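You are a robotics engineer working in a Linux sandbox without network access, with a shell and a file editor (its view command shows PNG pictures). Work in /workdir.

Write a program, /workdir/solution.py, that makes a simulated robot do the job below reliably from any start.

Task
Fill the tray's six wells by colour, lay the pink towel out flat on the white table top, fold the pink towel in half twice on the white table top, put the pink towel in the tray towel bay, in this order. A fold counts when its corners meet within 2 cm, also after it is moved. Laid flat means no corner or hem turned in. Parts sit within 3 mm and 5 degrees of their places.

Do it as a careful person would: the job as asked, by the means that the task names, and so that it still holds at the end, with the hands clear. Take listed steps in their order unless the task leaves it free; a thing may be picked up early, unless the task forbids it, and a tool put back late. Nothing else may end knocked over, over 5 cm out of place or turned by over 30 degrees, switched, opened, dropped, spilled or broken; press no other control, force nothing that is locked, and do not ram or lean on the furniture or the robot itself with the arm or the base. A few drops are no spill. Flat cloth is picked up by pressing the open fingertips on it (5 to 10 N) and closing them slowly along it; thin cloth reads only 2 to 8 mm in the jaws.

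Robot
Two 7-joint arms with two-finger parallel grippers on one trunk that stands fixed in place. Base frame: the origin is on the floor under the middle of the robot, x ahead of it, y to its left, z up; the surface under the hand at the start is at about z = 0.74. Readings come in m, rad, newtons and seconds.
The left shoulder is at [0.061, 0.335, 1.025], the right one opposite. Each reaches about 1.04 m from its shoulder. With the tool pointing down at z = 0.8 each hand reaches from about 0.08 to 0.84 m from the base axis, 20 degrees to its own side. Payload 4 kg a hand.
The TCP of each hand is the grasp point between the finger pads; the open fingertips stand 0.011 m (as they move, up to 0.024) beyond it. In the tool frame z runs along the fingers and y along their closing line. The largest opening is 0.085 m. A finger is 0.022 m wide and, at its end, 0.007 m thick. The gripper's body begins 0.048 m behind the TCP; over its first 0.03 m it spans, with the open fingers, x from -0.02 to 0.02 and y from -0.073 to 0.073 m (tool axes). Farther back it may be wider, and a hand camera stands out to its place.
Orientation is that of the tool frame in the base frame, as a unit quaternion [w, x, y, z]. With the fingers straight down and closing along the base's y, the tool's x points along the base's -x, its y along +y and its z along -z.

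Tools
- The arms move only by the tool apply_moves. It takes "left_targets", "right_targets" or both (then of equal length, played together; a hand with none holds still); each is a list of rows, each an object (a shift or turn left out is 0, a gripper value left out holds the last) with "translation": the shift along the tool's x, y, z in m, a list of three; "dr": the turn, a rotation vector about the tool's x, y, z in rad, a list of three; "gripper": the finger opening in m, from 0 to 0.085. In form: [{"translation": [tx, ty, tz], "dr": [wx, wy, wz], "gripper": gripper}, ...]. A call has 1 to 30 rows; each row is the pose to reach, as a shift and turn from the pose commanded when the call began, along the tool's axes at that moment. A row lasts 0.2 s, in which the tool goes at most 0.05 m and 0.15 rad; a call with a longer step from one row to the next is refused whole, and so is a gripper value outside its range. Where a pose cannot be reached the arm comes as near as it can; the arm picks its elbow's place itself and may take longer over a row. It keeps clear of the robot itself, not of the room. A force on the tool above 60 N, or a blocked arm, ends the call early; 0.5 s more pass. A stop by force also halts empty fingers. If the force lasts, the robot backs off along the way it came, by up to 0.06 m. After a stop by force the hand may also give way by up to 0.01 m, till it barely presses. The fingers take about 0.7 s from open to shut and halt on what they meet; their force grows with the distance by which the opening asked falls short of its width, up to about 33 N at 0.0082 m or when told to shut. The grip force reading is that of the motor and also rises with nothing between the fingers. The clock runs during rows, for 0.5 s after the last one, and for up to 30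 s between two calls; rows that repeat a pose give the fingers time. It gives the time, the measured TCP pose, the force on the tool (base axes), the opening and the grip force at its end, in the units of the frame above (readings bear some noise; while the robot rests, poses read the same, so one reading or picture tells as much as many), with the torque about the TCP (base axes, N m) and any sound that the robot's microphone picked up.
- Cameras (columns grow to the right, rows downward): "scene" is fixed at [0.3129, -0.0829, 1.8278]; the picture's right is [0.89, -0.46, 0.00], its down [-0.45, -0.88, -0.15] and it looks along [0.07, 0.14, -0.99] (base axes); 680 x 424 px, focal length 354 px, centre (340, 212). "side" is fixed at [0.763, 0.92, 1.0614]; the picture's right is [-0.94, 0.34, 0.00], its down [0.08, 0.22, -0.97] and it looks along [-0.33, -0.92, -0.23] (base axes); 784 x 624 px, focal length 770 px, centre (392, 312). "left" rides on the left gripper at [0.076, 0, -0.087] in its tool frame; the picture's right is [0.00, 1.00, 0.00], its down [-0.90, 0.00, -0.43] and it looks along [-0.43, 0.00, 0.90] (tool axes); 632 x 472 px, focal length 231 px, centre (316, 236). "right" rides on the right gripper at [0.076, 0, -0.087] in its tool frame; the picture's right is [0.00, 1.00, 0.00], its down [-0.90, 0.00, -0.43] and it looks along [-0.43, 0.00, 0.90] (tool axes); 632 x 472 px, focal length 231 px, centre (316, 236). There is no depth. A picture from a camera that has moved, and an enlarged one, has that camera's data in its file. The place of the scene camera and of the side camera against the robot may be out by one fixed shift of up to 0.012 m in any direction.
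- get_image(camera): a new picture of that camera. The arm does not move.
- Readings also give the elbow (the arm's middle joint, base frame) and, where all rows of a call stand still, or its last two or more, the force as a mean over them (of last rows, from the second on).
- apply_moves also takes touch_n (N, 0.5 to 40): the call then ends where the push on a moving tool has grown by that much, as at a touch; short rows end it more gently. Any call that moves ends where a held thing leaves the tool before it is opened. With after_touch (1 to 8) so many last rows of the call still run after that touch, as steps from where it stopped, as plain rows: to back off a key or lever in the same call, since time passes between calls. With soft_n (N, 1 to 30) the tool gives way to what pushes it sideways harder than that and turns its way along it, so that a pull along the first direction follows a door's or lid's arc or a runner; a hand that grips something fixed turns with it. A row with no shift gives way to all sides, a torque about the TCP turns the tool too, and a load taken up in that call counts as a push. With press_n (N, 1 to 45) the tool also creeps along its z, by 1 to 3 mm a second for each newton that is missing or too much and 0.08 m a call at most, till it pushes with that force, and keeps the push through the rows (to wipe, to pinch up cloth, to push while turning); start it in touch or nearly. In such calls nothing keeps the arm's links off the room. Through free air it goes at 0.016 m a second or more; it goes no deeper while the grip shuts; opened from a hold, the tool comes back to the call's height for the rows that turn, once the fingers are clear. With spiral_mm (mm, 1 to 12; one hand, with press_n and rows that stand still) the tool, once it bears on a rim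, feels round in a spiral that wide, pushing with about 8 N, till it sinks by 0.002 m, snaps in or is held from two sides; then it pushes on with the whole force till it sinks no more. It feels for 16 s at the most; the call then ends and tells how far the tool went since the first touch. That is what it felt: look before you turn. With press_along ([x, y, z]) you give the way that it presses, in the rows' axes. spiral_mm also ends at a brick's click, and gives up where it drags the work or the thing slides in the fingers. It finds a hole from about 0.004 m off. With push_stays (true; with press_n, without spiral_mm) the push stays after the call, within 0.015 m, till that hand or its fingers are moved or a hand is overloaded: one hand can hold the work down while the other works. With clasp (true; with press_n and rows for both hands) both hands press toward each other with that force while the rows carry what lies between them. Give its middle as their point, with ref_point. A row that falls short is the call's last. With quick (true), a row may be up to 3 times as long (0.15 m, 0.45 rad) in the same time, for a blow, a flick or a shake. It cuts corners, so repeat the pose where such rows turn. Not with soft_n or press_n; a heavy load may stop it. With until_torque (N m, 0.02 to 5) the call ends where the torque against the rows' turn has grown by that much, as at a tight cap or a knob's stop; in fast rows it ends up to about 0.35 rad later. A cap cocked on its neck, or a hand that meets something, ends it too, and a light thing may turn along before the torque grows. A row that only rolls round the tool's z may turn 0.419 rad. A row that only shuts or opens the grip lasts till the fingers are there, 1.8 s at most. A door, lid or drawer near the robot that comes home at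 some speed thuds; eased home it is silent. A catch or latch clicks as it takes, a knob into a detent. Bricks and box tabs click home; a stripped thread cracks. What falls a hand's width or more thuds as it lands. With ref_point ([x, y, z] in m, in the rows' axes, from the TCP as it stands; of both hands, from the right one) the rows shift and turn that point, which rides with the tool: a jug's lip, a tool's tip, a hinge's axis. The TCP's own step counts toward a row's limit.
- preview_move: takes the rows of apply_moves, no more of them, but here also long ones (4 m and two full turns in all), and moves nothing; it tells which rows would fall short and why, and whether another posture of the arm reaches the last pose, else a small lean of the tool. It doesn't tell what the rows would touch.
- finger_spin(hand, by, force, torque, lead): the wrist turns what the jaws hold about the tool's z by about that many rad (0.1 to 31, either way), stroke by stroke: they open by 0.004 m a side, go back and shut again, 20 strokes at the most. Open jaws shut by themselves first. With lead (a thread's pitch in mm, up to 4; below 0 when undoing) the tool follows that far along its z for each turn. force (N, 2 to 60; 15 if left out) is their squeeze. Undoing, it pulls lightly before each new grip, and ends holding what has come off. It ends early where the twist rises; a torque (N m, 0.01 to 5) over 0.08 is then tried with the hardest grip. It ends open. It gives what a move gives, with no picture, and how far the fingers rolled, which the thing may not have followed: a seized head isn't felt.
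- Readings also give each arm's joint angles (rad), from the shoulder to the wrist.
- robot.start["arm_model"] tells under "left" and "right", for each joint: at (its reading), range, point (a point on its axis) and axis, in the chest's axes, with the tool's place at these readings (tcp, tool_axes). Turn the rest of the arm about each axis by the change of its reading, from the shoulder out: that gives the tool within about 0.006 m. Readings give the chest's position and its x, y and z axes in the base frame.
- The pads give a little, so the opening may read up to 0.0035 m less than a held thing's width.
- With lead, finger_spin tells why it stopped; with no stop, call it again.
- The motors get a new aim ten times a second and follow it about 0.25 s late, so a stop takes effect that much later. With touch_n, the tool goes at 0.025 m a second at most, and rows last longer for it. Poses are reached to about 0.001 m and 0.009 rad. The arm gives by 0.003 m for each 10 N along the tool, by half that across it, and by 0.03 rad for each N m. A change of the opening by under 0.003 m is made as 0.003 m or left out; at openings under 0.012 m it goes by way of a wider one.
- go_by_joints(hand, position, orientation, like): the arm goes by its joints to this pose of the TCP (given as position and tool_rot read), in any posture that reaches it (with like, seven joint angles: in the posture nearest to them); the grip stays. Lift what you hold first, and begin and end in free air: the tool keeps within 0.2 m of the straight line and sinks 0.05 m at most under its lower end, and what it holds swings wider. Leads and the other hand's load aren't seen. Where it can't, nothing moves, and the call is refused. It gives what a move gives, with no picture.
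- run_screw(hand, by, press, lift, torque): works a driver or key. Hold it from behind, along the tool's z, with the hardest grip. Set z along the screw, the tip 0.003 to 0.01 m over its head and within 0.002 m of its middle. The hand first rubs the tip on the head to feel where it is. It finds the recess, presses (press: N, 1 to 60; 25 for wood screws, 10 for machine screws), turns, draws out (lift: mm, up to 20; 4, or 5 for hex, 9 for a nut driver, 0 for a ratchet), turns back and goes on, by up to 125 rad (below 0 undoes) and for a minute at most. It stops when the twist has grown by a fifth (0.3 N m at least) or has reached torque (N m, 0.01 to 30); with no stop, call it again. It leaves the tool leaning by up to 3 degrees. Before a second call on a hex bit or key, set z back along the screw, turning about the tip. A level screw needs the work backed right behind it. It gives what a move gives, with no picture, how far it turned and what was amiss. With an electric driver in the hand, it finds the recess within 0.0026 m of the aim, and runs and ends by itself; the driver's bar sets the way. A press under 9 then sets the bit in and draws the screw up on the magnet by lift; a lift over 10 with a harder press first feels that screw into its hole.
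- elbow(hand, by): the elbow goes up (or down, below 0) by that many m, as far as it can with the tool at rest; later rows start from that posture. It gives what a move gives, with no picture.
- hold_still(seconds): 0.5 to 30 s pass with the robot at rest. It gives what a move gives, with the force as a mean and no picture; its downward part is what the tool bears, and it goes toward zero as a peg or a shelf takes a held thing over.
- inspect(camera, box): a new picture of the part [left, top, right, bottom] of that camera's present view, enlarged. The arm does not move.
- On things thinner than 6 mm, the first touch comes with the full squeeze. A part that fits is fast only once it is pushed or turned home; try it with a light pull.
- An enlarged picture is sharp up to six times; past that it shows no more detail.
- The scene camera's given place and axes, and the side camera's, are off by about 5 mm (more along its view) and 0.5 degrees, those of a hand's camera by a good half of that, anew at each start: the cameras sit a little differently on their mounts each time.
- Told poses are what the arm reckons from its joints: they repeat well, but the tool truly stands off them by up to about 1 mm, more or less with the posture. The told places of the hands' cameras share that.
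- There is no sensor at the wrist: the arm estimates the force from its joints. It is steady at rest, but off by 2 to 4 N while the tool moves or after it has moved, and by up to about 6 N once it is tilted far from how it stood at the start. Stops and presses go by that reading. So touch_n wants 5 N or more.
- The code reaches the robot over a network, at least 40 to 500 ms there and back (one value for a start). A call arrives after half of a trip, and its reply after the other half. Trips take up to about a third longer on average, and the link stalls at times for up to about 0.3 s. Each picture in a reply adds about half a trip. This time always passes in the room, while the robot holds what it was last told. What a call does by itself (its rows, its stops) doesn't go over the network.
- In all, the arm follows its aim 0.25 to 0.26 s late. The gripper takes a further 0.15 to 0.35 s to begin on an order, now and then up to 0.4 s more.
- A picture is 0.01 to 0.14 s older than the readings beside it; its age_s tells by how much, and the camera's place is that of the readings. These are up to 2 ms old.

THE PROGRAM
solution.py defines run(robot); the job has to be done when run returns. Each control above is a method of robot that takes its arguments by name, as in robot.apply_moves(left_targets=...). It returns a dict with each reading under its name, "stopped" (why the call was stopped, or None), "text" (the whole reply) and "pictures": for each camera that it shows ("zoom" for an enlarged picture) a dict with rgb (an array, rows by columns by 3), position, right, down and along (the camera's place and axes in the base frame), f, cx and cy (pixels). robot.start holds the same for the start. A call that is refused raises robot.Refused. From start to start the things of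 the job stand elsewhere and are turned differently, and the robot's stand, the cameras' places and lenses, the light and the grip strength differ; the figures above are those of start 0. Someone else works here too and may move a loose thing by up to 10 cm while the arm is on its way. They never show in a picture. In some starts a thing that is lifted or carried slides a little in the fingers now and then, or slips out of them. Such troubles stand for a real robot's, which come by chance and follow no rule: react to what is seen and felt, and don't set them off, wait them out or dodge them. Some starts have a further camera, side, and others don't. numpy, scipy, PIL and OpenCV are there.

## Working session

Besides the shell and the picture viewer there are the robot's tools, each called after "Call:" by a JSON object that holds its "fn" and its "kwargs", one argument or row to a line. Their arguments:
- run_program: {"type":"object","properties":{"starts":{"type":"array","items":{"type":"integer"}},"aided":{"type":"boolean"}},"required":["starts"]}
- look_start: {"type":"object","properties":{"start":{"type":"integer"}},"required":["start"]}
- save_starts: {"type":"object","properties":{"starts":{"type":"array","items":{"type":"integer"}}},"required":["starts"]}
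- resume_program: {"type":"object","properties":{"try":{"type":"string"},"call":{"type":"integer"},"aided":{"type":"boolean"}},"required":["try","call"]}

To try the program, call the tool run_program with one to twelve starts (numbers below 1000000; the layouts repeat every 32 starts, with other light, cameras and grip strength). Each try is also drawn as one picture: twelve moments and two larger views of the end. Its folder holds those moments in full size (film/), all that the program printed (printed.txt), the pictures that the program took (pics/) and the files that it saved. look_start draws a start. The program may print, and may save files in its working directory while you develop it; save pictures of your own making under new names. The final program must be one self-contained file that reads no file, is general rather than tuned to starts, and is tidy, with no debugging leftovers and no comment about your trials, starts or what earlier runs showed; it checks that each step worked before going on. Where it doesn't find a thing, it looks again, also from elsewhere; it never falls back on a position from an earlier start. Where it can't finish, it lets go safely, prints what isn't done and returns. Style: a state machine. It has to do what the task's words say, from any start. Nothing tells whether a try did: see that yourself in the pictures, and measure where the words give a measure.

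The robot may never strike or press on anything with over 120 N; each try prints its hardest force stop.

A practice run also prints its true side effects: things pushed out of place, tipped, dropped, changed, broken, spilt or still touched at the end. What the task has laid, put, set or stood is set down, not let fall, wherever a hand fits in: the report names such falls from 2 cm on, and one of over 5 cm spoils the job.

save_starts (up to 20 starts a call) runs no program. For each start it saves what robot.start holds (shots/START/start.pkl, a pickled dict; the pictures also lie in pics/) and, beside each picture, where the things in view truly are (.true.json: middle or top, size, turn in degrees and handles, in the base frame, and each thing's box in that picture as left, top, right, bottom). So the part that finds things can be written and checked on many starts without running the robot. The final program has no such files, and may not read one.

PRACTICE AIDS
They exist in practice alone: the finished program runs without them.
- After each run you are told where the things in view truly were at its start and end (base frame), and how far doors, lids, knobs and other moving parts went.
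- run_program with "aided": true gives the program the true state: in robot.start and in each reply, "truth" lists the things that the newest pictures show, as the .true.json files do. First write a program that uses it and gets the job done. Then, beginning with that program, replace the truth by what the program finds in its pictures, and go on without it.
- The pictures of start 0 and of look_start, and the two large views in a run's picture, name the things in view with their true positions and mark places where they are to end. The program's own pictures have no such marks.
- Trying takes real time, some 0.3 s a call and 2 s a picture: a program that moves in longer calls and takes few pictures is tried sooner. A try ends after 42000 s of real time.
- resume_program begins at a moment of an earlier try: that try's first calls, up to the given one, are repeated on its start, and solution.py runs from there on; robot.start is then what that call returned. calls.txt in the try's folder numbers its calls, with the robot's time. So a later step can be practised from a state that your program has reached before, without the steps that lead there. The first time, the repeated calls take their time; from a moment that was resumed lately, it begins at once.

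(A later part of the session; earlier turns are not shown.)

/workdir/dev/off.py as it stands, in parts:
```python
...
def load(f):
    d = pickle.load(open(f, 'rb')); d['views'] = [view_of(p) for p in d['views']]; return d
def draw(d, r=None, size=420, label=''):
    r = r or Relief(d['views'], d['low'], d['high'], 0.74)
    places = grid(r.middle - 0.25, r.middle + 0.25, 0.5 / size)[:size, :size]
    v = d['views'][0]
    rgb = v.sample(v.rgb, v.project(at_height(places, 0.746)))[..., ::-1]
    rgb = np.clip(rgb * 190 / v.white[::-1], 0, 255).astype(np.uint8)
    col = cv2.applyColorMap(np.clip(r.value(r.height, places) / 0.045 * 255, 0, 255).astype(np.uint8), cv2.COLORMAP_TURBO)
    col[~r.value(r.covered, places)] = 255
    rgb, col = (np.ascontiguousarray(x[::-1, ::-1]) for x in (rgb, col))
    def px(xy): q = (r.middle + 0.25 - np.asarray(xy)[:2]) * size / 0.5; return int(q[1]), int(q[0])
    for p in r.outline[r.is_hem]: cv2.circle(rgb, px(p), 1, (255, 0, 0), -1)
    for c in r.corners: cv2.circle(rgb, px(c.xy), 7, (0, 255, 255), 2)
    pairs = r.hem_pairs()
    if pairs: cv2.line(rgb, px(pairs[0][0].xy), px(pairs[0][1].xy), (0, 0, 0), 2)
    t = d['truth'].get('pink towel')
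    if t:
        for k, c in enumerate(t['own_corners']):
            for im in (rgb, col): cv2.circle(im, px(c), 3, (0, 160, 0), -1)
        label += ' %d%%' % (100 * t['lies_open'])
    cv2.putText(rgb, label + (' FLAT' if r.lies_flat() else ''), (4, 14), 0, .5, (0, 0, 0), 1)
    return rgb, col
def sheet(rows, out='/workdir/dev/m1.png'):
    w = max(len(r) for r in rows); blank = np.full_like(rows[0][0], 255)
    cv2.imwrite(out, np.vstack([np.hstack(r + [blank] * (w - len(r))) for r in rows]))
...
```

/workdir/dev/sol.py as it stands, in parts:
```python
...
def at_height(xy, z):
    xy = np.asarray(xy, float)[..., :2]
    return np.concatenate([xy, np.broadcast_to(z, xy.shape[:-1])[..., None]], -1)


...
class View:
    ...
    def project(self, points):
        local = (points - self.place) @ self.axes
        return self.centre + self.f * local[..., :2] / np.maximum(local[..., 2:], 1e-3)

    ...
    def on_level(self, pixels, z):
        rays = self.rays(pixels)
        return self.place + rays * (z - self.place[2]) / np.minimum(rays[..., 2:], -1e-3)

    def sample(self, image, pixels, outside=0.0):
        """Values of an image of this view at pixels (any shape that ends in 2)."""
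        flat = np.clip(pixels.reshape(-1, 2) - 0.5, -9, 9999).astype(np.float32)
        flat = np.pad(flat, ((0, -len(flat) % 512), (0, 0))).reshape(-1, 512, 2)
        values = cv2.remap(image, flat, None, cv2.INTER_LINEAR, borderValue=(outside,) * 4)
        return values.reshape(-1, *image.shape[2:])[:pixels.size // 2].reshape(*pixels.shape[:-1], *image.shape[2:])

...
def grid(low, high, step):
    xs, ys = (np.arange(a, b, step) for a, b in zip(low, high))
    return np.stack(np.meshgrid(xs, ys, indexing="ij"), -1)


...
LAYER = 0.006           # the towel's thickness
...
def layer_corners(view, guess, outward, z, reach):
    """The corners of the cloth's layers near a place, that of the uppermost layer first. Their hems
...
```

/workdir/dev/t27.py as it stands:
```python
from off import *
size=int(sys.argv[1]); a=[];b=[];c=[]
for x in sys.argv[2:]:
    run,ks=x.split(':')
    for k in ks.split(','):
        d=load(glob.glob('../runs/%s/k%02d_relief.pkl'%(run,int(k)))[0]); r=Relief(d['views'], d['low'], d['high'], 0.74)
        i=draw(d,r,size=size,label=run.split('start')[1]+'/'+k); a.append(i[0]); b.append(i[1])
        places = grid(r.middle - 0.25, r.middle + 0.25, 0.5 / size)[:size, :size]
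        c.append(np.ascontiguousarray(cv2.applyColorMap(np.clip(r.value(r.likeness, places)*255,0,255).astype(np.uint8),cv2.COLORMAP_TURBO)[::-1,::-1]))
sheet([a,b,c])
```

View /workdir/dev/m1.png

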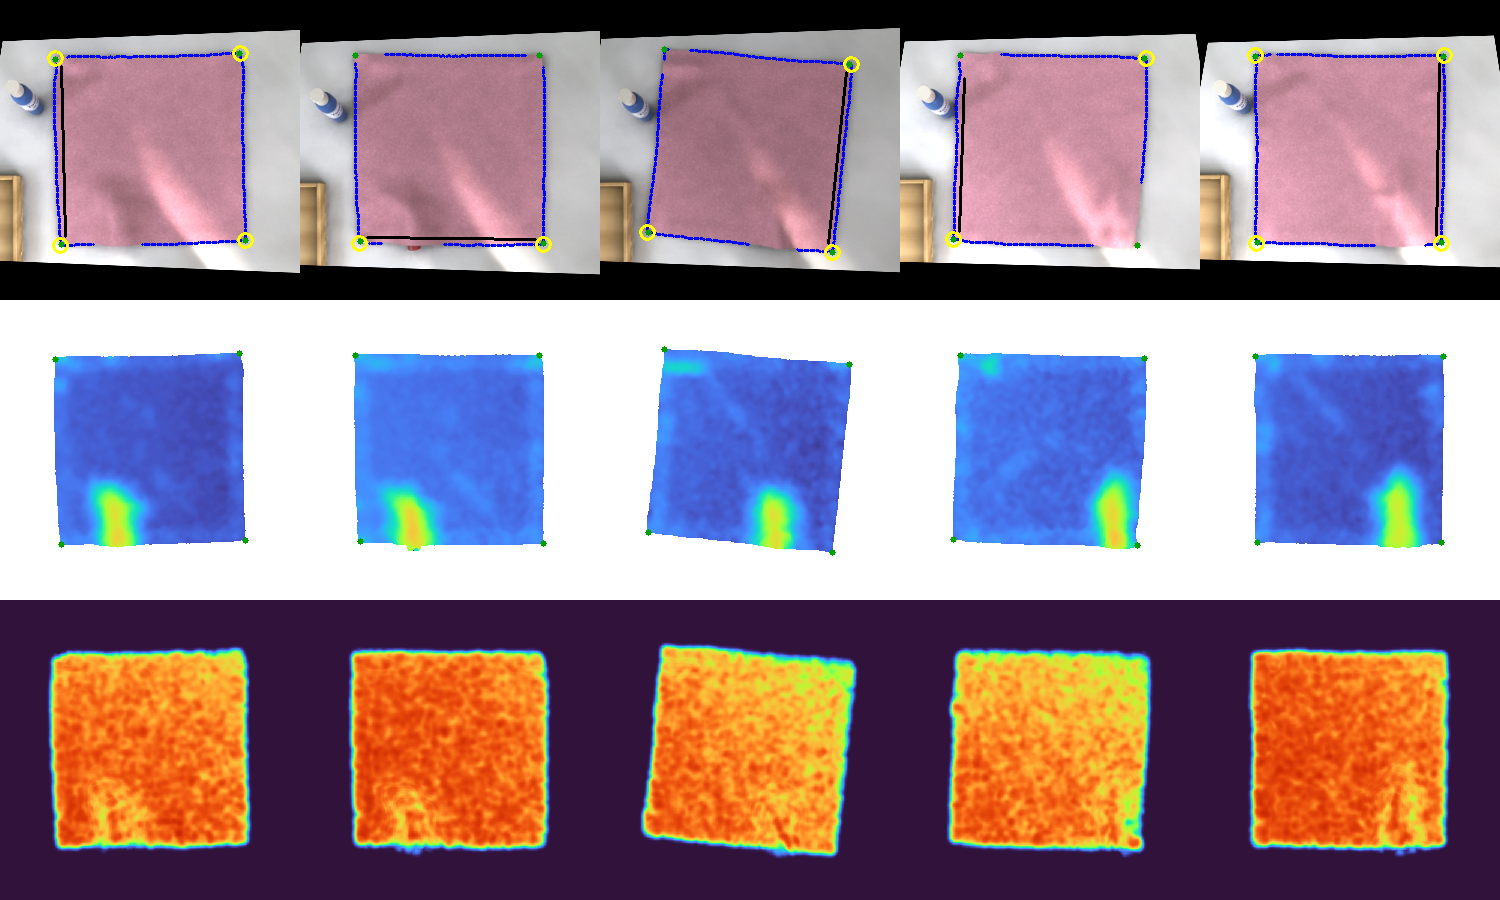

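```bash
cd /workdir/dev; sed -n 175,405p src/40_wells.py; cat src/45_rescue.py
```

```text
        return take[0] + put[0], take[1], put[1], tilt

    def choose(self):
        """Picks the part to go on with, from the order that leaves the fingers most room."""
        if len(self.seated) == len(KINDS):
            return "check wells"
        if not self.loose:
            self.target = next(colour for colour in KINDS if colour not in self.seated)
            return "search"
        holds = {colour: self.holds(colour) for colour in self.loose}

        @functools.cache
        def best_order(left):
            if not left:
                return 0.0, None
            seated = set(KINDS) - left - (set(KINDS) - set(self.loose) - set(self.seated))
            return min((self.best_transfer(holds[c], left, seated)[0] + best_order(left - {c})[0]
                        + 0.01 * len(left) * KINDS[c].height, c) for c in left)
        self.target = best_order(frozenset(self.loose))[1]
        self.plan(holds[self.target])
        return "approach"

    def plan(self, holds):
        cost, self.take_at, self.set_at, self.tilt = self.best_transfer(holds, self.loose, self.seated)
        if cost >= 1e6:
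            raise Setback(f"the {self.target} part is out of reach")

    # -- moving a part

    def sight_target(self, reach):
        """Finds the target anew, in an enlarged picture. Returns the whole view and how far it has moved."""
        before = self.loose[self.target]
        whole = self.eyes.look(self.hand)
        self.hide_wells(whole)
        part = find_standing([whole], before.kind, self.places_near(before.foot, reach, 0.003))
        if part is None:
            raise Setback(f"the {self.target} part is no longer where it was")
        view = self.eyes.close_up(whole, self.hand, np.vstack(part.pieces()))
        sight = at_height(unit((part.foot - view.place)[:2]), 0.0)
        part, share = part.best_fitted(view, shifts(LEVEL, 0.005) + turns([UP], 0.3 * part.kind.has_head),
                                       np.outer([0, -0.007, 0.007], sight))
        if share < 0.3:
            raise Setback(f"the {self.target} part's outline is not clear")
        note('sight', self.target, part.foot, share, terr(part))
        self.loose[self.target] = part
        return whole, norm(part.foot - before.foot)

    def approach(self):
        """Goes over the target and takes a closer look at it and at its neighbours."""
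        kind = KINDS[self.target]
        height = max(TRAVEL_HEIGHT, kind.height + 0.07)
        over = self.take_at.but(z=self.eyes.table_z + height, grip=kind.grip_width + APPROACH_GAP)
        self.travel(self.arms.leant_into_reach(self.hand, over))
        whole, moved = self.sight_target(0.13)
        for colour, part in self.loose.items():
            if colour != self.target and norm(part.foot - self.loose[self.target].foot) < 0.16:
                self.loose[colour] = find_standing([whole], part.kind, self.places_near(part.foot, 0.12)) or part
        self.plan(self.holds(self.target))
        return "approach" if moved > 0.03 else "grasp"

    def grasp(self):
        """Comes down round the target, closes on it and notes how it sits in the hand."""
        arms, hand, kind = self.arms, self.hand, KINDS[self.target]
        above = UP * (kind.height - kind.grip_at + PAD_DEPTH + 0.018)
        self.travel(self.take_at.but(by=above), max(TRAVEL_HEIGHT, kind.height + 0.07))
        if self.sight_target(0.03)[1] > 0.008:
            return "approach"
        part = self.loose[self.target]
        yaw = nearest_turn(angle_of(part.rot[:, 0]), self.take_at.yaw, math.pi) if kind.has_head else self.take_at.yaw
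        pose = hold_pose(kind, part.foot, yaw, self.tilt)
        arms.go({hand: pose.but(by=above - UP * 0.008)})
        arms.go({hand: pose}, touch_n=7)
        self.close_on(kind.grip_width)
        pose = arms.pose(hand)
        self.held = Part(kind, (part.foot - pose.xyz) @ pose.rot * [1, 0, 1], pose.rot.T @ part.rot)
        self.insertions = 0
        del self.loose[self.target]
        return "carry"

    def close_on(self, width):
        """Closes the jaws on a part of a known width till the grip is firm."""
        for squeeze in SQUEEZES:
            self.arms.grip(self.hand, width - squeeze)
            note('grip', self.arms.width(self.hand) - width, self.arms.reading[self.hand + "_grasp_force"])
            if self.arms.reading[self.hand + "_grasp_force"] > FIRM_GRIP:
                break
        if not self.has_part() or self.arms.width(self.hand) > width + 0.004:
            raise Setback(f"the jaws missed the {self.target} part")

    def has_part(self):
        return self.arms.width(self.hand) > self.arms.opening[self.hand] + 0.0012

    def carried(self, pose):
        return Part(self.held.kind, pose.xyz + pose.rot @ self.held.foot, pose.rot @ self.held.rot)

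    def upright_at(self, foot):
        """The pose that holds the carried part upright with its foot at a place."""
        rot = raising(self.carried(self.set_at).rot[:, 2]) @ self.set_at.rot
        return Pose.of(foot - rot @ self.held.foot, rot, self.set_at.yaw)

    def headroom(self, start, end):
        """The height over the table at which a carried part's foot clears what is on its way."""
        way = np.linspace(start[:2], end[:2], 20)
        parts = [*self.loose.values(), *map(self.in_well, self.seated)]
        tops = [p.at(p.kind.height)[2] - self.eyes.table_z for p in parts if norm(way - p.foot[:2]).min() < 0.12]
        return max([0.065, *tops]) + 0.02

    def carry(self):
        """Takes the part to a place just beyond its well, from which the camera sees both apart."""
        part, well = self.carried(self.arms.pose(self.hand)), self.tray.well(self.target)
        beyond = well[:2] + (1.7 * part.kind.radius + 0.003) * heading(self.set_at.yaw)
        pose = self.upright_at(at_height(beyond, self.eyes.table_z + self.headroom(part.foot, well)))
        self.travel(self.arms.leant_into_reach(self.hand, pose), pose.xyz[2] - self.eyes.table_z)
        if self.sight_well() > 0.015:
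            seats = {c: self.in_well(c).surface() for c in self.seated}
            holds = Holds(self.arms, self.hand, self.in_well(self.target), RELEASE_GAP, seats, np.zeros((0, 3)))
            self.set_at = holds.best(self.seated, self.tilt)[1] or self.set_at
            return "carry"
        return "insert"

    def sight_well(self):
        """Measures the part in the hand and the tray in one picture. Returns how far the well has moved."""
        if not self.has_part():
            raise Setback(f"the {self.target} part has slipped out")
        pose, before = self.arms.pose(self.hand), self.tray.well(self.target)
        part = self.carried(pose)
        whole = self.eyes.look(self.hand)
        self.hide_parts(whole, part)
        if not self.follow_tray([whole]):
            raise Setback("the tray is no longer where it was")
        view = self.eyes.close_up(whole, self.hand, np.vstack([*part.pieces(), self.tray.ring(self.target, 0.012)]))
        across, closing, pivot = at_height(heading(pose.yaw), 0.0), pose.rot[:, 1], part.rot[:, 2] * part.kind.grip_at
        freedoms = (shifts([across], 0.003) + shifts([closing], 0.0015) + shifts([UP], 0.0005)
                    + turns([closing], 0.06, pivot) + turns([across], 0.04 if part.kind.has_head else 0.005, pivot))
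        swings = np.outer([0, -0.07, 0.07] if part.kind.has_head else [0], across)
        fitted, share = part.best_fitted(view, freedoms, np.outer([0, -0.007, 0.007], across), swings)
        note('held', self.target, (fitted.foot - part.foot) * 1000, 'share', share, 'tilt', math.degrees(fitted.tilt), terr(fitted))
        if share > 0.25:
            part = fitted
            self.held = Part(part.kind, (part.foot - pose.xyz) @ pose.rot, pose.rot.T @ part.rot)
        self.hide_parts(view, part)
        tray, share = self.tray.fitted(view, 0.003)
        if share > 0.4:
            self.tray = tray
        return norm(self.tray.well(self.target) - before)

    def hide_parts(self, view, *more):
        for part in (*map(self.in_well, self.seated), *more):
            view.hide(part.pieces() + part.cap(), 2)

    def hide_wells(self, view):
        view.hide([self.tray.ring(colour, 0.003) for colour in KINDS])
        self.hide_parts(view)

    def insert(self):
        """Lowers the part into its well, feeling for the floor. A touch on the rim tells anew how
        far the foot stands out of the jaws."""
        arms, hand = self.arms, self.hand
        well, seat = self.tray.well(self.target), self.tray.seat(self.target)
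        over = self.upright_at(at_height(well, self.carried(arms.aim[hand]).foot[2]))
        arms.go({hand: [arms.leant_into_reach(hand, over), self.upright_at(well + UP * 0.022)]}, speed=0.15, rest=1)
        touched = arms.move({hand: self.upright_at(seat - UP * 0.008)}, touch_n=7)
        if not self.has_part():
            raise Setback(f"the {self.target} part has slipped out")
        pose = arms.pose(hand)
        rise = self.carried(pose).foot[2] - well[2]
        note('rise', rise * 1000, touched and touched[:60], terr(self.carried(pose)))
        if rise < -0.008:
            return "release"
        self.held.foot += pose.rot.T @ UP * (-0.0005 - rise)
        self.insertions += 1
        if self.insertions == 4:
            raise Setback(f"the {self.target} part does not go into its well")
        return "carry"

    def release(self):
        """Lets go of the part on the floor of its well and withdraws."""
        arms, hand, colour = self.arms, self.hand, self.target
        spin = angle_of(self.carried(arms.pose(hand)).rot[:, 0])
        arms.grip(hand, KINDS[colour].grip_width + RELEASE_GAP)
        self.held = None
        self.seated[colour] = turn_about(UP * spin)
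        arms.go({hand: arms.aim[hand].but(by=UP * 0.06)}, speed=0.15)
        return "choose"

    # -- checking

    def well_views(self):
        """Enlarged pictures of the row of wells from three sides."""
        views = []
        for turn in (-1.3, 0.0, 1.3):
            middle = self.tray.rings().mean(0)
            pose = Pose(at_height(middle, self.eyes.table_z + 0.22), self.arms.middle_yaw(self.hand, middle) + turn)
            self.travel(self.arms.leant_into_reach(self.hand, pose.but(by=0.04 * pose.rot[:, 0])))
            points = np.vstack([piece for colour in KINDS for piece in self.in_well(colour).pieces()])
            views.append(self.eyes.close_up(self.eyes.look(self.hand), self.hand, points))
        return views

    def sits(self, colour, views):
        """Whether the views show a part upright on the floor of its well. Notes it as seated or not."""
        kind, seat = KINDS[colour], self.tray.seat(colour)
        self.seated.pop(colour, None)
        views = [view.without([piece for other in map(self.in_well, self.seated) for piece in other.pieces() + other.cap()
                               if norm(other.foot - view.place) < norm(seat - view.place) + 0.005]) for view in views]
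        freedoms = shifts(LEVEL, 0.001) + shifts([UP], 0.003) + turns(LEVEL, 0.03) + turns([UP], 0.3 * kind.has_head)
        guesses = [Part(kind, foot, turn_about(UP * spin)) for foot in (seat, self.tray.well(colour))
                   for spin in (np.arange(8) * math.pi / 8 if kind.has_head else [0.0])]
        part, share = max((guess.fitted(views, freedoms, 0.004, above=self.tray.top[2] + 0.004) for guess in guesses),
                          key=lambda fit: fit[1])
        note('sits', colour, share, (part.foot - seat) * 1000, math.degrees(part.tilt))
        in_place = (np.abs(part.foot - seat) < [0.003, 0.003, 0.006]).all() and part.tilt < 0.07
        if in_place and share > (0.5 if kind.flat_top else 0.3):
            self.seated[colour] = turn_about(UP * angle_of(part.rot[:, 0]))
        return colour in self.seated

    def sight_tray(self):
        """Brings the tray's place up to date from the first lookout that shows enough of its rings."""
        for view in self.lookouts():
            self.hide_parts(view)
            if self.follow_tray([view]):
                return

    def check(self):
        """Sees that every part sits in its well."""
        self.sight_tray()
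        views = self.well_views()
        stash('wells', views=views, tray=self.tray, seated=self.seated)
        for self.target in KINDS:
            if not self.sits(self.target, views):
                raise Setback(f"the {self.target} part does not sit in its well")
        return "find room"


# ------------------------------------------------------------------ bringing back a part that has fallen

SLANTS = (0.0, 0.3, 0.6, 0.8, 1.2, math.pi / 2, 1.95)   # of the fingers against a part's axis
STANDING_SLANT = 0.9                                    # up to which the hand can stand the part up
DEPTHS = (PAD_DEPTH, 0.006, 0.002, -0.002, -0.006)
RESCUE_HEIGHT = 0.19


def odd_holds(part):
    """Ways to hold a part however it lies, by its round body or by its two ends: how poor the
    hold is, the width between the pads, and the tool's place and axes."""
    kind, axis = part.kind, part.rot[:, 2]
    level = unit(np.cross(axis, UP)) if part.tilt > 0.02 else part.rot[:, 1]

    def holds(poor, width, middle, closing, fingers, depth):
        for y in (closing, -closing):
            if fingers[2] < -0.55 and abs(y[2]) < 0.45:
                yield (poor + 2 * abs(y[2]) + 1 + fingers[2], width, middle - fingers * (tip_length(width) - depth),
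                       np.array([np.cross(y, fingers), y, fingers]).T)
    for spin in np.arange(24) * math.pi / 12:
        across = turn_about(axis * spin) @ level
        for slant, share in itertools.product(SLANTS, (0.5, 0.62, 0.8)):
            for depth in DEPTHS if slant > 0.5 else DEPTHS[:1]:
                past_axis = depth * math.sin(slant) + 0.011 * abs(math.cos(slant))
                poor = (100 * max(0.0, 0.010 - past_axis) + 3 * (past_axis < 0.002) + 2 * (slant > STANDING_SLANT)
                        + abs(share - 0.62))
                yield from holds(poor, 2 * kind.radius, part.at(share * kind.profile[-1][1]), across,
                                 turn_about(across * slant) @ -axis, depth)
        if kind.height + APPROACH_GAP < FULL_OPEN:
            for aside in (-0.006, 0.0, 0.006):
                yield from holds(3.5 + 50 * abs(aside), kind.height, part.at(kind.height / 2) + aside * level, axis, across, 0.005)


class Rescuer:
    """The states that find a part which is not where it should be, and stand it on the table again."""

    def __init__(self, wells):
        self.wells, self.arms, self.eyes, self.hand = wells, wells.arms, wells.eyes, wells.hand
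        self.part = None
        self.chance = np.random.default_rng(0)

    def search(self):
        """Looks for the target in its well, then all over the table and the tray."""
        wells, colour = self.wells, self.wells.target
        wells.loose.pop(colour, None)
        views = list(wells.lookouts())
        wells.follow_tray(views)
        wells.map_clutter(views)
        if wells.sits(colour, wells.well_views()):
            return "choose"
        part = self.part = self.find(KINDS[colour], views)
        note('astray', part.foot, math.degrees(part.tilt), terr(part))
        if part.tilt > 0.1 or wells.tray.covers(part.foot):
            return "pick up"
        wells.loose[colour] = Part(part.kind, at_height(part.foot, self.eyes.table_z), raising(part.rot[:, 2]) @ part.rot)
        return "choose"

    def find(self, kind, views):
        """Takes a close look from three sides at each place that shows a part's colour."""
        eyes, tray = self.eyes, self.wells.tray
        ring = tray.ring(kind.colour, 0.002)
        places = grid(tray.top[:2] - [0.12, 0.68], tray.top[:2] + [0.55, 0.17], 0.004)
        for place in likely_places([screened(view, ring) for view in views], kind, places, eyes.table_z):
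            close = []
            for pose in eyes.facing(place[:2], 0.29, 0.4 * heading(np.radians([0, 120, 240]))):
                with contextlib.suppress(Setback):
                    self.wells.travel(pose)
                box = place + 0.07 * np.vstack([np.eye(3), -np.eye(3)])
                close.append(screened(eyes.close_up(eyes.look(self.hand), self.hand, box, margin=0), ring))
            stash('near', views=close, colour=kind.colour, at=place)
            part = find_anyhow(close, kind, place, tray)
            if part:
                return part
        raise Setback(f"the {kind.colour} part is not in sight")

    def posed(self, xyz, rot):
        """The pose at a place if the arm gets there and above it, else None."""
        pose = Pose.of(xyz, rot, self.arms.middle_yaw(self.hand, xyz - WRIST_TO_TCP * rot[:, 2]))
        inward = pose.lean @ unit((self.arms.shoulder[self.hand] - xyz)[:2])
        reached = all(self.arms.reaches(self.hand, pose.but(by=UP * up)) for up in (0.0, 0.08))
        return pose if reached and inward < 0.5 else None

    def risk_at(self, middle):
        """A function that tells what a pose near a place risks with the ground and with the other things."""
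        wells = self.wells
        ground = wells.tray.ground(np.vstack([grid(middle[:2] - half, middle[:2] + half, step).reshape(-1, 2)
                                              for half, step in ((0.055, 0.003), (0.16, 0.012))]))
        parts = [part.surface() for part in (*wells.loose.values(), *map(wells.in_well, wells.seated))]
        parts, clutter = (points[norm((points - middle)[:, :2]) < 0.2] for points in (
            np.vstack([np.zeros((0, 3)), *parts]), wells.clutter[~wells.tray.covers(wells.clutter, 0.01)]))

        def risked(pose, opening):
            over, off_parts, off_clutter = (pose.clearance(opening, points).min(initial=1.0) for points in (ground, parts, clutter))
            return 20 * (over < 0.0005) + 0.03 * risk(over) + 0.5 * risk(off_parts) + 0.05 * risk(off_clutter)
        return risked

    def pick_up(self):
        """Comes down round the part at a slant from which it can be stood up, or else from straight above.
        Where other parts are in the way, these go first."""
        wells, arms, hand, part = self.wells, self.arms, self.hand, self.part
        risked, own = self.risk_at(part.at(part.kind.height / 2)), np.vstack(part.pieces() + part.cap())
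        least, best, width = 12.0, None, None
        for cost, between, xyz, rot in sorted(odd_holds(part), key=lambda hold: hold[0]):
            pose = self.posed(xyz, rot) if cost < least else None
            if pose:
                opening = between + APPROACH_GAP
                cost += risked(pose, opening) + 0.3 * risk(pose.clearance(opening, own).min()) + 0.5 * self.chance.random()
                if cost < least:
                    least, best, width = cost, pose, between
        if least > 6 and wells.loose:
            return "choose"
        if best is None:
            raise Setback(f"the fingers find no room round the {part.kind.colour} part")
        note('pick', least, best.xyz, best.yaw, best.lean, 'slant', math.degrees(math.acos(min(1, -best.rot[:, 2] @ part.rot[:, 2]))))
        wells.travel(best.but(by=UP * 0.06, grip=width + APPROACH_GAP), RESCUE_HEIGHT)
        arms.move({hand: best}, touch_n=7)
        pose = arms.pose(hand)
        if norm(pose.xyz - best.xyz) > 0.004:
            raise Setback(f"the fingers do not get down round the {part.kind.colour} part")
        wells.close_on(width)
        wells.held = Part(part.kind, (part.foot - pose.xyz) @ pose.rot, pose.rot.T @ part.rot)
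        return "set down"

    def free_place(self):
        """A place on the table within easy reach that is far from all things."""
        wells = self.wells
        places = grid((wells.tray.top[0], -0.04), (0.7, wells.tray.top[1] + 0.13), 0.01).reshape(-1, 2)
        places = places[~wells.tray.covers(places, 0.06)]
        things = np.vstack([wells.clutter[::5], *(part.surface()[::7] for part in wells.loose.values())])[:, :2]
        room = np.minimum(norm(places[:, None] - things).min(1, initial=1.0), 0.13)
        return places[(room - 0.3 * np.abs(norm(places - self.arms.shoulder[self.hand][:2]) - 0.54)).argmax()]

    def setting_pose(self):
        """The pose that has the held part on the table: upright if the hold allows, else with its top to the robot."""
        wells, now = self.wells, self.arms.aim[self.hand]
        kind, axis = wells.held.kind, wells.carried(now).rot[:, 2]
        stands = -axis @ now.rot[:, 2] > math.cos(STANDING_SLANT)
        level = raising(axis if stands else -now.rot[:, 2]) @ now.rot
        place = at_height(self.free_place(), self.eyes.table_z)
        risked, options = self.risk_at(place), []
        for spin in np.arange(24) * math.pi / 12:
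            rot = turn_about(UP * spin) @ level
            part = wells.carried(Pose.of(np.zeros(3), rot, 0.0))
            pose = self.posed(place - at_height(part.at(kind.height / 2), np.vstack(part.pieces())[:, 2].min()), rot)
            if pose:
                to_robot = (part.rot[:2, 2] - rot[:2, 2]) @ unit((self.arms.shoulder[self.hand] - place)[:2])
                options.append((risked(pose, FULL_OPEN / 2 + kind.radius) - to_robot + 0.1 * abs(pose.yaw - now.yaw), pose))
        if not options:
            raise Setback(f"there is no place to set the {kind.colour} part down")
        return min(options, key=lambda option: option[0])[1]

    def set_down(self):
        """Puts the part that is still in the hand on the table, and withdraws the open hand."""
        wells, arms, hand = self.wells, self.arms, self.hand
        if wells.held and wells.has_part():
            pose = self.setting_pose()
            note('set', pose.xyz, pose.yaw, pose.lean)
            arms.go({hand: arms.aim[hand].but(by=UP * 0.04)}, speed=0.1)
            wells.travel(pose.but(by=UP * 0.03), RESCUE_HEIGHT)
            if wells.has_part():
                arms.move({hand: pose.but(by=-UP * 0.015)}, touch_n=6)
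                note('set at', (arms.pose(hand).xyz - pose.xyz) * 1000, terr(wells.carried(arms.pose(hand))))
        wells.held = None
        arms.grip(hand, min(FULL_OPEN, max(arms.opening[hand], arms.width(hand) + APPROACH_GAP)))
        arms.move({hand: arms.aim[hand].but(by=-0.05 * arms.aim[hand].rot[:, 2])}, speed=0.1)
        return "search"
```

```bash
cd /workdir/runs; grep -n "==\|:" 075_start38/log.txt | grep -v "KEEP\|pinched\|two\|one\|look at towel\|spread by" | cut -c1-160 | head -70 | tail -45
```

```text
59:   SOUND 123 ['heard: thud']
61:carry: dropped
62:[ 184.4] == set down red
63:[ 186.8] == search red
69:[ 216.9] == pick up red
72:[ 226.6] == set down red
75:[ 235.4] == search red
81:[ 267.9] == pick up red
84:[ 278.7] == set down red
87:[ 292.6] == search red
88:   REACH 203 ['left hand out of reach, approached as far as the arm can: row 12 (row 12: joint 1 at its end (1 is at the shoulder); short by 0.005 m and 0.0 
89:search: a move was stopped: out of reach
90:[ 306.8] == search red
91:   REACH 210 ['left hand out of reach, approached as far as the arm can: row 12 (row 12: joint 1 at its end (1 is at the shoulder); short by 0.003 m and 0.0 
92:search: a move was stopped: out of reach
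93:[ 316.8] == search red
94:   REACH 217 ['left hand out of reach, approached as far as the arm can: row 13 (row 13: joint 1 at its end (1 is at the shoulder); short by 0.039 m and 0.01
95:search: a move was stopped: out of reach
96:[ 327.1] == search red
97:   REACH 224 ['left hand out of reach, approached as far as the arm can: row 12 (row 12: joint 1 at its end (1 is at the shoulder); short by 0.003 m and 0.0 
98:search: a move was stopped: out of reach
99:[ 337.4] == search red
100:   REACH 231 ['left hand out of reach, approached as far as the arm can: row 12 (row 12: joint 1 at its end (1 is at the shoulder); short by 0.003 m and 0.0
101:search: a move was stopped: out of reach
102:[ 348.2] == search red
103:   REACH 238 ['left hand out of reach, approached as far as the arm can: row 12 (row 12: joint 1 at its end (1 is at the shoulder); short by 0.004 m and 0.0
104:search: a move was stopped: out of reach
105:[ 359.8] == search red
106:   REACH 245 ['left hand out of reach, approached as far as the arm can: row 12 (row 12: joint 1 at its end (1 is at the shoulder); short by 0.005 m and 0.0
107:search: a move was stopped: out of reach
108:[ 371.4] == search red
109:   REACH 252 ['left hand out of reach, approached as far as the arm can: row 12 (row 12: joint 1 at its end (1 is at the shoulder); short by 0.004 m and 0.0
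110:search: a move was stopped: out of reach
111:[ 382.4] == search red
112:   REACH 259 ['left hand out of reach, approached as far as the arm can: row 13 (row 13: joint 1 at its end (1 is at the shoulder); short by 0.039 m and 0.0
113:search: a move was stopped: out of reach
114:[ 393.5] == search red
115:   REACH 266 ['left hand out of reach, approached as far as the arm can: row 12 (row 12: joint 1 at its end (1 is at the shoulder); short by 0.004 m and 0.0
116:search: a move was stopped: out of reach
117:[ 404.4] == search red
118:   REACH 273 ['left hand out of reach, approached as far as the arm can: row 12 (row 12: joint 1 at its end (1 is at the shoulder); short by 0.004 m and 0.0
119:search: a move was stopped: out of reach
120:[ 415.2] == search red
121:   REACH 280 ['left hand out of reach, approached as far as the arm can: row 12 (row 12: joint 1 at its end (1 is at the shoulder); short by 0.004 m and 0.0
122:search: a move was stopped: out of reach
```

```bash
cd /workdir/runs; for s in 39 42; do echo "== $s"; grep -B62 "first fold's corners do not meet" 076_start$s/log.txt | grep -v "KEEP\|==\|TELL pinched1\|\] pinched\|laying" | cut -c1-200 | sed 's/array//g'; done
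```

```text
== 39
   HOOK right 1 true-guess [-2.1 -1.2] z 0.746 found-true [([-1.5,  0.8])]
   TELL held1 460 Tr 553 -287 34 Tl 571 5 37 Bl 593 29 3 Br 592 -286 5 | 572 4 w3.2 553 -275 w3.5
   HOOK left 2 true-guess [-10.1   6.1] z 0.751 found-true [([2.1, 1.5]), ([ 21.7, -16.1])]
   HOOK right 2 true-guess [ 2.7 -3.2] z 0.747 found-true [([0.5, 0. ])]
[ 642.5] pairs [[ -1.1282  16.1408]
 [ 10.0718 -11.7408]]
   HOOK left 1 true-guess [ 16.9 -12.6] z 0.743 found-true [([1.1, 1.4])]
   HOOK right 1 true-guess [-11.6  18.9] z 0.746 found-true [([-3.2,  1.5])]
   TELL held1 485 Tr 567 -286 38 Tl 582 11 37 Bl 603 29 3 Br 605 -283 6 | 582 5 w2.7 567 -272 w4.0
   HOOK left 2 true-guess [-1.4 -7.9] z 0.762 found-true [([13.8, -1.7])]
   VISION MISS
   HOOK right 2 true-guess [-4.1  2.9] z 0.763 found-true [([-6.7,  4.3]), ([2.5, 2.7])]
   VISION MISS
[ 664.2] pairs [[19.6902 -1.1688]
 [-3.5098 -1.2312]]
   HOOK left 1 true-guess [-4.9  9.8] z 0.743 found-true [([1.7, 1.4])]
   HOOK right 1 true-guess [ 5.8 10.7] z 0.746 found-true [([-1. ,  1.7])]
   TELL held1 510 Tr 584 -297 36 Tl 597 6 41 Bl 615 29 3 Br 621 -282 6 | 598 4 w3.2 584 -273 w3.2
   HOOK left 2 true-guess [-14.3   2.9] z 0.756 found-true [([0.7, 3.1]), ([ 26.3, -14.9])]
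   HOOK right 2 true-guess [ 9.4 -7.4] z 0.753 found-true [([-2.6,  0.6]), ([-14.6,  13.4])]
[ 685.7] pairs [[ -6.1329  14.4624]
 [ 14.2671 -15.2624]]
   HOOK left 1 true-guess [ 23.3 -10.9] z 0.743 found-true [([1.1, 1.3])]
   HOOK right 1 true-guess [-15.1  19.6] z 0.751 found-true [([-1.7,  4. ])]
   TELL held1 535 Tr 597 -288 35 Tl 607 13 39 Bl 627 30 3 Br 632 -280 12 | 608 3 w2.5 597 -269 w2.7
   HOOK left 2 true-guess [  0.8 -11.8] z 0.762 found-true [([12.8,  2.2]), ([-0.,  3.])]
   VISION MISS
   HOOK right 2 true-guess [-2.7  1.3] z 0.762 found-true [([-5.3,  4.3]), ([0.7, 4.3])]
[ 707.2] pairs [[18.7928 -1.2965]
 [-2.8072 -2.7035]]
compare corners: the first fold's corners do not meet
== 42
[ 370.6] strip? [316.0163 156.9004 320.7818 154.5059] 7.5954 4.3328 [np.float64(0.725312625632128), np.float64(0.06411205856837561), np.float64(0.012462707094644632), np.float64(0.0)]
   HOOK left 2 true-guess [0.8 0.8] z 0.743 found-true [([ 2.4, -1.2])]
   HOOK left 2 true-guess [0.8 0.8] z 0.743 found-true [([3.6, 2. ])]
[ 390.0] right camera [3.2156 1.1575 0.    ]
   HOOK left 2 true-guess [0.8 0.8] z 0.743 found-true [([ 2.4, -1.2])]
   HOOK right 2 true-guess [-1.7 -0.9] z 0.754 found-true [([0.1, 0.9])]
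   HOOK left 1 true-guess [-2.4 -3.8] z 0.748 found-true [([-0.8,  0.2])]
   HOOK right 1 true-guess [-5.3  8.1] z 0.743 found-true [([ 1.7, -0.1])]
   TELL held1 262 Tr 557 -191 35 Tl 570 117 20 Bl 588 126 8 Br 597 -185 3 | 569 103 w3.6 557 -183 w3.2
   HOOK left 2 true-guess [-5.  -0.1] z 0.743 found-true [([ 14.2, -12.3]), ([2.2, 0.1])]
   VISION MISS
   HOOK right 2 true-guess [-3.4  0.6] z 0.757 found-true [([-1. ,  0.2])]
[ 427.8] pairs [[20.7682 -3.7043]
 [ 7.1682 -7.8957]]
   HOOK left 2 true-guess [-14.2  13.3] z 0.743 found-true [([ 3.8, -1.7]), ([ 14.2, -20.1])]
   HOOK right 2 true-guess [2.  1.8] z 0.754 found-true [([-0.8,  0.6])]
   HOOK left 1 true-guess [10.2 -2. ] z 0.748 found-true [([-0.2,  0. ])]
   HOOK right 1 true-guess [-14.6  21.7] z 0.743 found-true [([ 1. , -0.5])]
   TELL held1 302 Tr 578 -189 36 Tl 581 119 19 Bl 599 130 8 Br 618 -181 3 | 580 104 w3.2 577 -177 w3.6
   HOOK left 2 true-guess [-1.4 -0. ] z 0.743 found-true [([ 12.2, -11.6]), ([ 2.2, -1.2]), ([ -3.8, -10.8])]
   VISION MISS
   HOOK right 2 true-guess [-2.4  3.7] z 0.752 found-true [([ 0.8, -0.1])]
[ 474.4] pairs [[20.9307 -3.0299]
 [ 8.5307 -4.9701]]
   HOOK left 2 true-guess [-15.   26.4] z 0.743 found-true [([-1. , -8.4]), ([ -2.6, -12.4]), ([ 13.4, -20. ])]
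   VISION MISS
   HOOK right 2 true-guess [4.4 2.8] z 0.756 found-true [([-0.4,  1.6])]
compare corners: the first fold's corners do not meet
```

```bash
cd /workdir/dev; cat > t28.py <<'EOF'
from off import *
# corner close-ups: run:k,k,k
ims=[]
for a in sys.argv[2:]:
    run,ks=a.split(':')
    for k in ks.split(','):
        f=glob.glob('../runs/%s/k%02d_corner.pkl'%(run,int(k)))
        if not f: continue
        d=load(f[0]); v=d['views'][0]; S=int(sys.argv[1]); z=0.74+d['layers']*LAYER
        off=grid((-0.055,)*2,(0.035,)*2,0.09/S)[:S,:S]
        rgb=v.sample(v.raw.astype(np.float32),v.project(at_height(d['guess']+off@d['outward'],z)))[...,::-1]
        im=np.ascontiguousarray(np.clip(rgb*200/v.white[::-1],0,255).astype(np.uint8))
        def px(xy): q=(d['outward']@(np.asarray(xy)[:2]-d['guess'])+0.055)*S/0.09; return int(q[1]),int(q[0])
        for i,c in enumerate(layer_corners(v,d['guess'],d['outward'],z,d['reach'])): cv2.circle(im,px(c),6,(0,255,255) if i==0 else (255,0,0),1)
        t=d['truth'].get('pink towel')
        if t:
            for n,i in d['ids'].items():
                c=np.array(t['own_corners'][i]); p=px(v.on_level(v.project(c),z)); cv2.circle(im,p,2,(0,160,0),-1); cv2.putText(im,n+'%d'%(c[2]*1000-740),(p[0]+3,p[1]),0,.35,(0,90,0),1)
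        cv2.putText(im,'%s/%s %s %d'%(run.split('start')[1],k,d['hand'],d['layers']),(3,12),0,.4,(0,0,0),1); ims.append(im)
n=max(1,1500//int(sys.argv[1])); sheet([ims[i:i+n] for i in range(0,len(ims),n)])
EOF
grep -n "KEEP.*corner" ../runs/076_start39/log.txt | head -24 | awk '{print $3}' | tr '\n' ' '; echo;  grep -n "KEEP.*corner" ../runs/076_start42/log.txt | head -18 | awk '{print $3}' | tr '\n' ' '
```

```text
14 15 16 17 18 19 20 21 22 23 24 25 26 27 28 29 30 31 32 33 37 38 39 40 
7 8 9 10 11 12 13 14 15 16 17 18 19 20 21 22 33 34 
```

```bash
cd /workdir/dev; python3 t28.py 300 076_start39:20,21,24,25,28,29,32,33 076_start42:9,11,13,15,17,19,21
```

```text
(no output)
```

View /workdir/dev/m1.png

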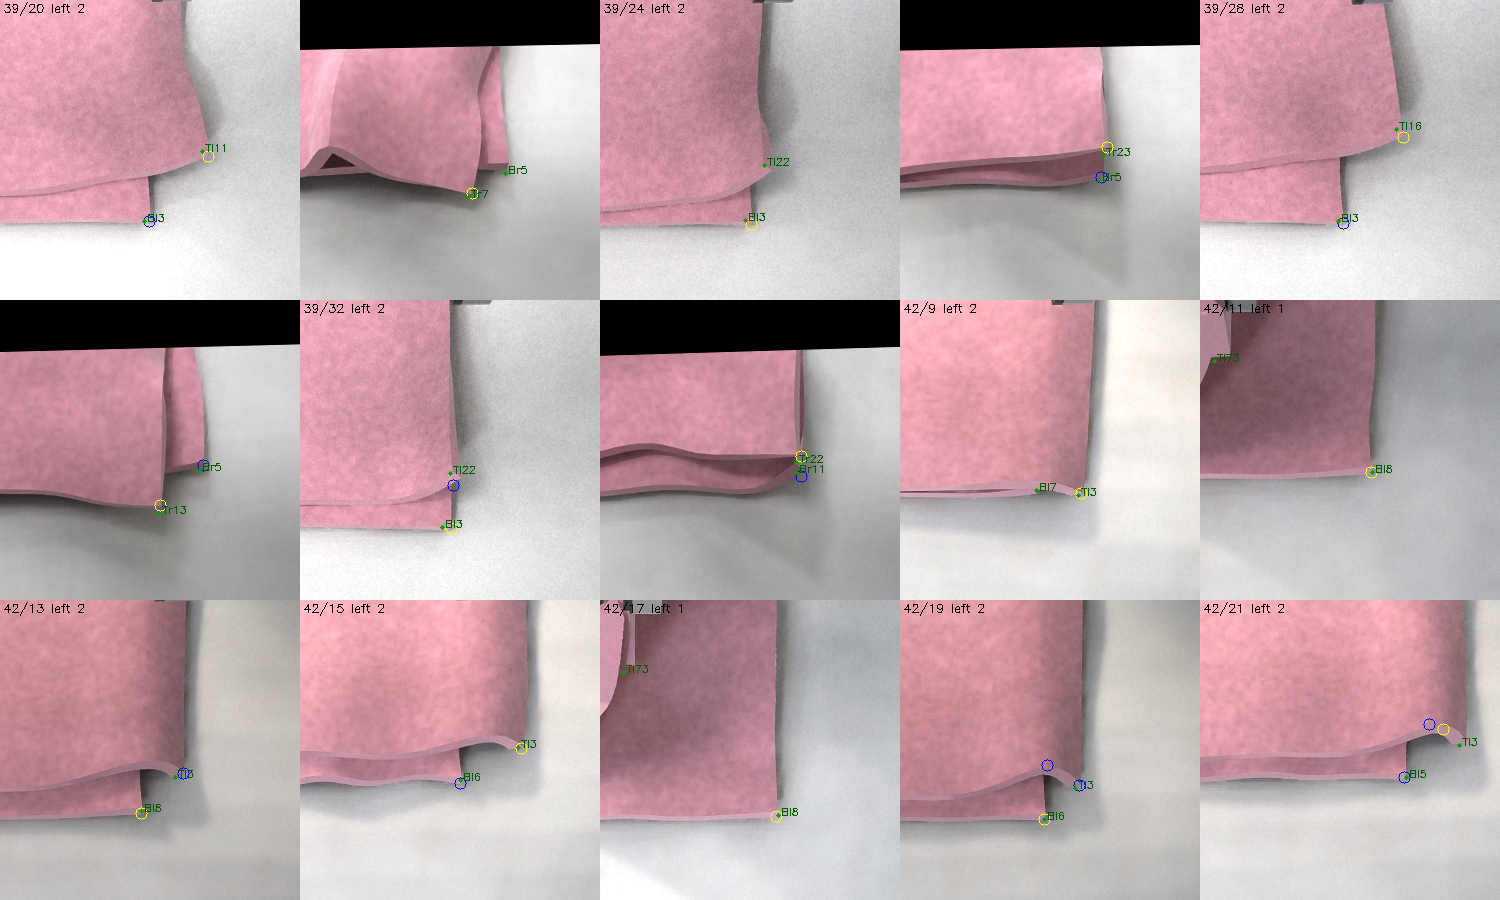

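```bash
cd /workdir/dev; cp -r src src_ctx11
sed -n 1,140p src/30_things.py | grep -n "def \|^class \|^[A-Z_]* *=" ; grep -n "def plan_map" -A16 src/*.py; grep -n "class Tray" -A75 src/30_things.py | cut -d- -f2- | cut -c1-170
```

```text
5:class Kind:
15:    def radius(self):
19:    def has_head(self):
23:    def flat_top(self):
27:    def grip_width(self):
32:HEAD_PROFILE = ((0.005, -0.018), (0.009, -0.014), (0.009, 0.014), (0.005, 0.018))
33:KINDS = {k.colour: k for k in (
41:TRAY_HEIGHT = 0.024
42:TRAY_FLOOR = 0.005
43:RING_WIDTH = 0.006
44:TRAY_HALF = np.array([0.109, 0.152])    # along the row of wells, and from the bay to the wells
45:BAY_SHIFT = -0.044
46:BAY_HALF = 0.101
47:CIRCLE = heading(np.linspace(0, 2 * math.pi, 48, endpoint=False))
50:class Part:
53:    def __init__(self, kind, foot, rot=np.eye(3)):
56:    def at(self, height):
60:    def tilt(self):
63:    def unlike(self, other):
68:    def pieces(self):
75:    def cap(self):
82:    def surface(self):
92:    def fitted(self, views, freedoms, reach, above=0.0):
94:        def outline(view, foot, rot):
101:    def turned(self, rotvec, height):
106:    def best_fitted(self, view, freedoms, offsets, swings=np.zeros((1, 3))):
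112:    def overlap(self, view):
123:def standing_scores(view, kind, feet):
130:    def ring(degrees, radius, heights):
src/30_things.py:232:def plan_map(views, colour, places, z):
src/30_things.py-233-    """For each place on a level, the share of the views that show the colour there."""
src/30_things.py-234-    shown = seen = 0
src/30_things.py-235-    for view in views:
src/30_things.py-236-        pixels = view.project(at_height(places, z))
src/30_things.py-237-        shown = shown + view.sample(view.mask(colour), pixels)
src/30_things.py-238-        seen = seen + view.sees(pixels)
src/30_things.py-239-    return (shown / np.maximum(seen, 1)).astype(np.float32)
src/30_things.py-240-
src/30_things.py-241-
src/30_things.py-242-def largest_patch(mask):
src/30_things.py-243-    count, labels, stats, _ = cv2.connectedComponentsWithStats(mask.astype(np.uint8))
src/30_things.py-244-    return labels == 1 + stats[1:, cv2.CC_STAT_AREA].argmax() if count > 1 else np.zeros(mask.shape, bool)
src/30_things.py-245-
src/30_things.py-246-
src/30_things.py-247-def find_tray(views, table_z, wells=None):
src/30_things.py-248-    """The tray by its wood, and the wells by their coloured rings unless they are known."""
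171:class Tray:
    """The tray: the middle of its top, its turn, and each well's place on it by colour."""

    def __init__(self, top, rot, wells):
        self.top, self.rot, self.wells = np.array(top, float), rot, wells

    def place(self, xy, z=0.0):
        return self.top + at_height(xy, z) @ self.rot.T

    def well(self, colour):
        return self.place(self.wells[colour])

    def seat(self, colour):
        return self.place(self.wells[colour], TRAY_FLOOR - TRAY_HEIGHT)

    def ring(self, colour, wider=0.0):
        return self.place(self.wells[colour] + CIRCLE * (KINDS[colour].radius + RING_WIDTH + wider))

    def rings(self):
        return np.vstack([self.ring(c) for c in self.wells])

    def local(self, points):
        return ((at_height(points, 0.0) - self.top) @ self.rot)[..., :2]

    def covers(self, points, margin=0.0):
        return (np.abs(self.local(points)) < TRAY_HALF + margin).all(-1)

    def in_bay(self, points, margin=0.0):
        return (np.abs(self.local(points) - [0.0, BAY_SHIFT]) < BAY_HALF + margin).all(-1)

    def ground(self, places):
        """The points of the table and of the tray that lie at places."""
        heights = np.select([self.in_bay(places), self.covers(places)], [TRAY_FLOOR - TRAY_HEIGHT, 0.0], -TRAY_HEIGHT)
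        return at_height(places, self.top[2] + heights)

    def ring_outline(self, view, colour):
        points = self.ring(colour)
        pixels = view.project(points)
        normals = left_of(unit(np.roll(pixels, -1, 0) - np.roll(pixels, 1, 0)))
        return points, normals * np.sign(((pixels - pixels.mean(0)) * normals).sum())

    def fitted(self, view, reach, colours=None, rise=0.0):
        """The tray as its rings fit the picture best, and the share of them that fits."""
        def outline(view, top, rot):
            return [(c, *Tray(top, rot, self.wells).ring_outline(view, c)) for c in colours or self.wells]
        middle = self.rings().mean(0) - self.top
        freedoms = shifts(LEVEL, reach) + shifts([UP], rise) + turns([UP], 5 * reach, middle)
        top, rot, share = fit_outline([view], outline, self.top, self.rot, freedoms, reach)
        return Tray(top, rot, self.wells), share

    def followed(self, view, reach=0.014):
        """Like fitted, for a tray that may have slid some way."""
        steps = at_height(grid((-reach, -reach), (reach, reach), 0.002).reshape(-1, 2), 0.0)
        score = -norm(steps)
        for colour in self.wells:
            inside, outside = (view.sample(view.mask(colour), view.project(self.ring(colour, wider) + steps[:, None]))
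                               for wider in (-0.003, 0.003))
            score += (inside * (1 - outside)).sum(1)
        return Tray(self.top + steps[score.argmax()], self.rot, self.wells).fitted(view, 0.004)


def plan_map(views, colour, places, z):
    """For each place on a level, the share of the views that show the colour there."""
    shown = seen = 0
    for view in views:
        pixels = view.project(at_height(places, z))
        shown = shown + view.sample(view.mask(colour), pixels)
        seen = seen + view.sees(pixels)
    return (shown / np.maximum(seen, 1)).astype(np.float32)


def largest_patch(mask):
    count, labels, stats, _ = cv2.connectedComponentsWithStats(mask.astype(np.uint8))
    return labels == 1 + stats[1:, cv2.CC_STAT_AREA].argmax() if count > 1 else np.zeros(mask.shape, bool)
```

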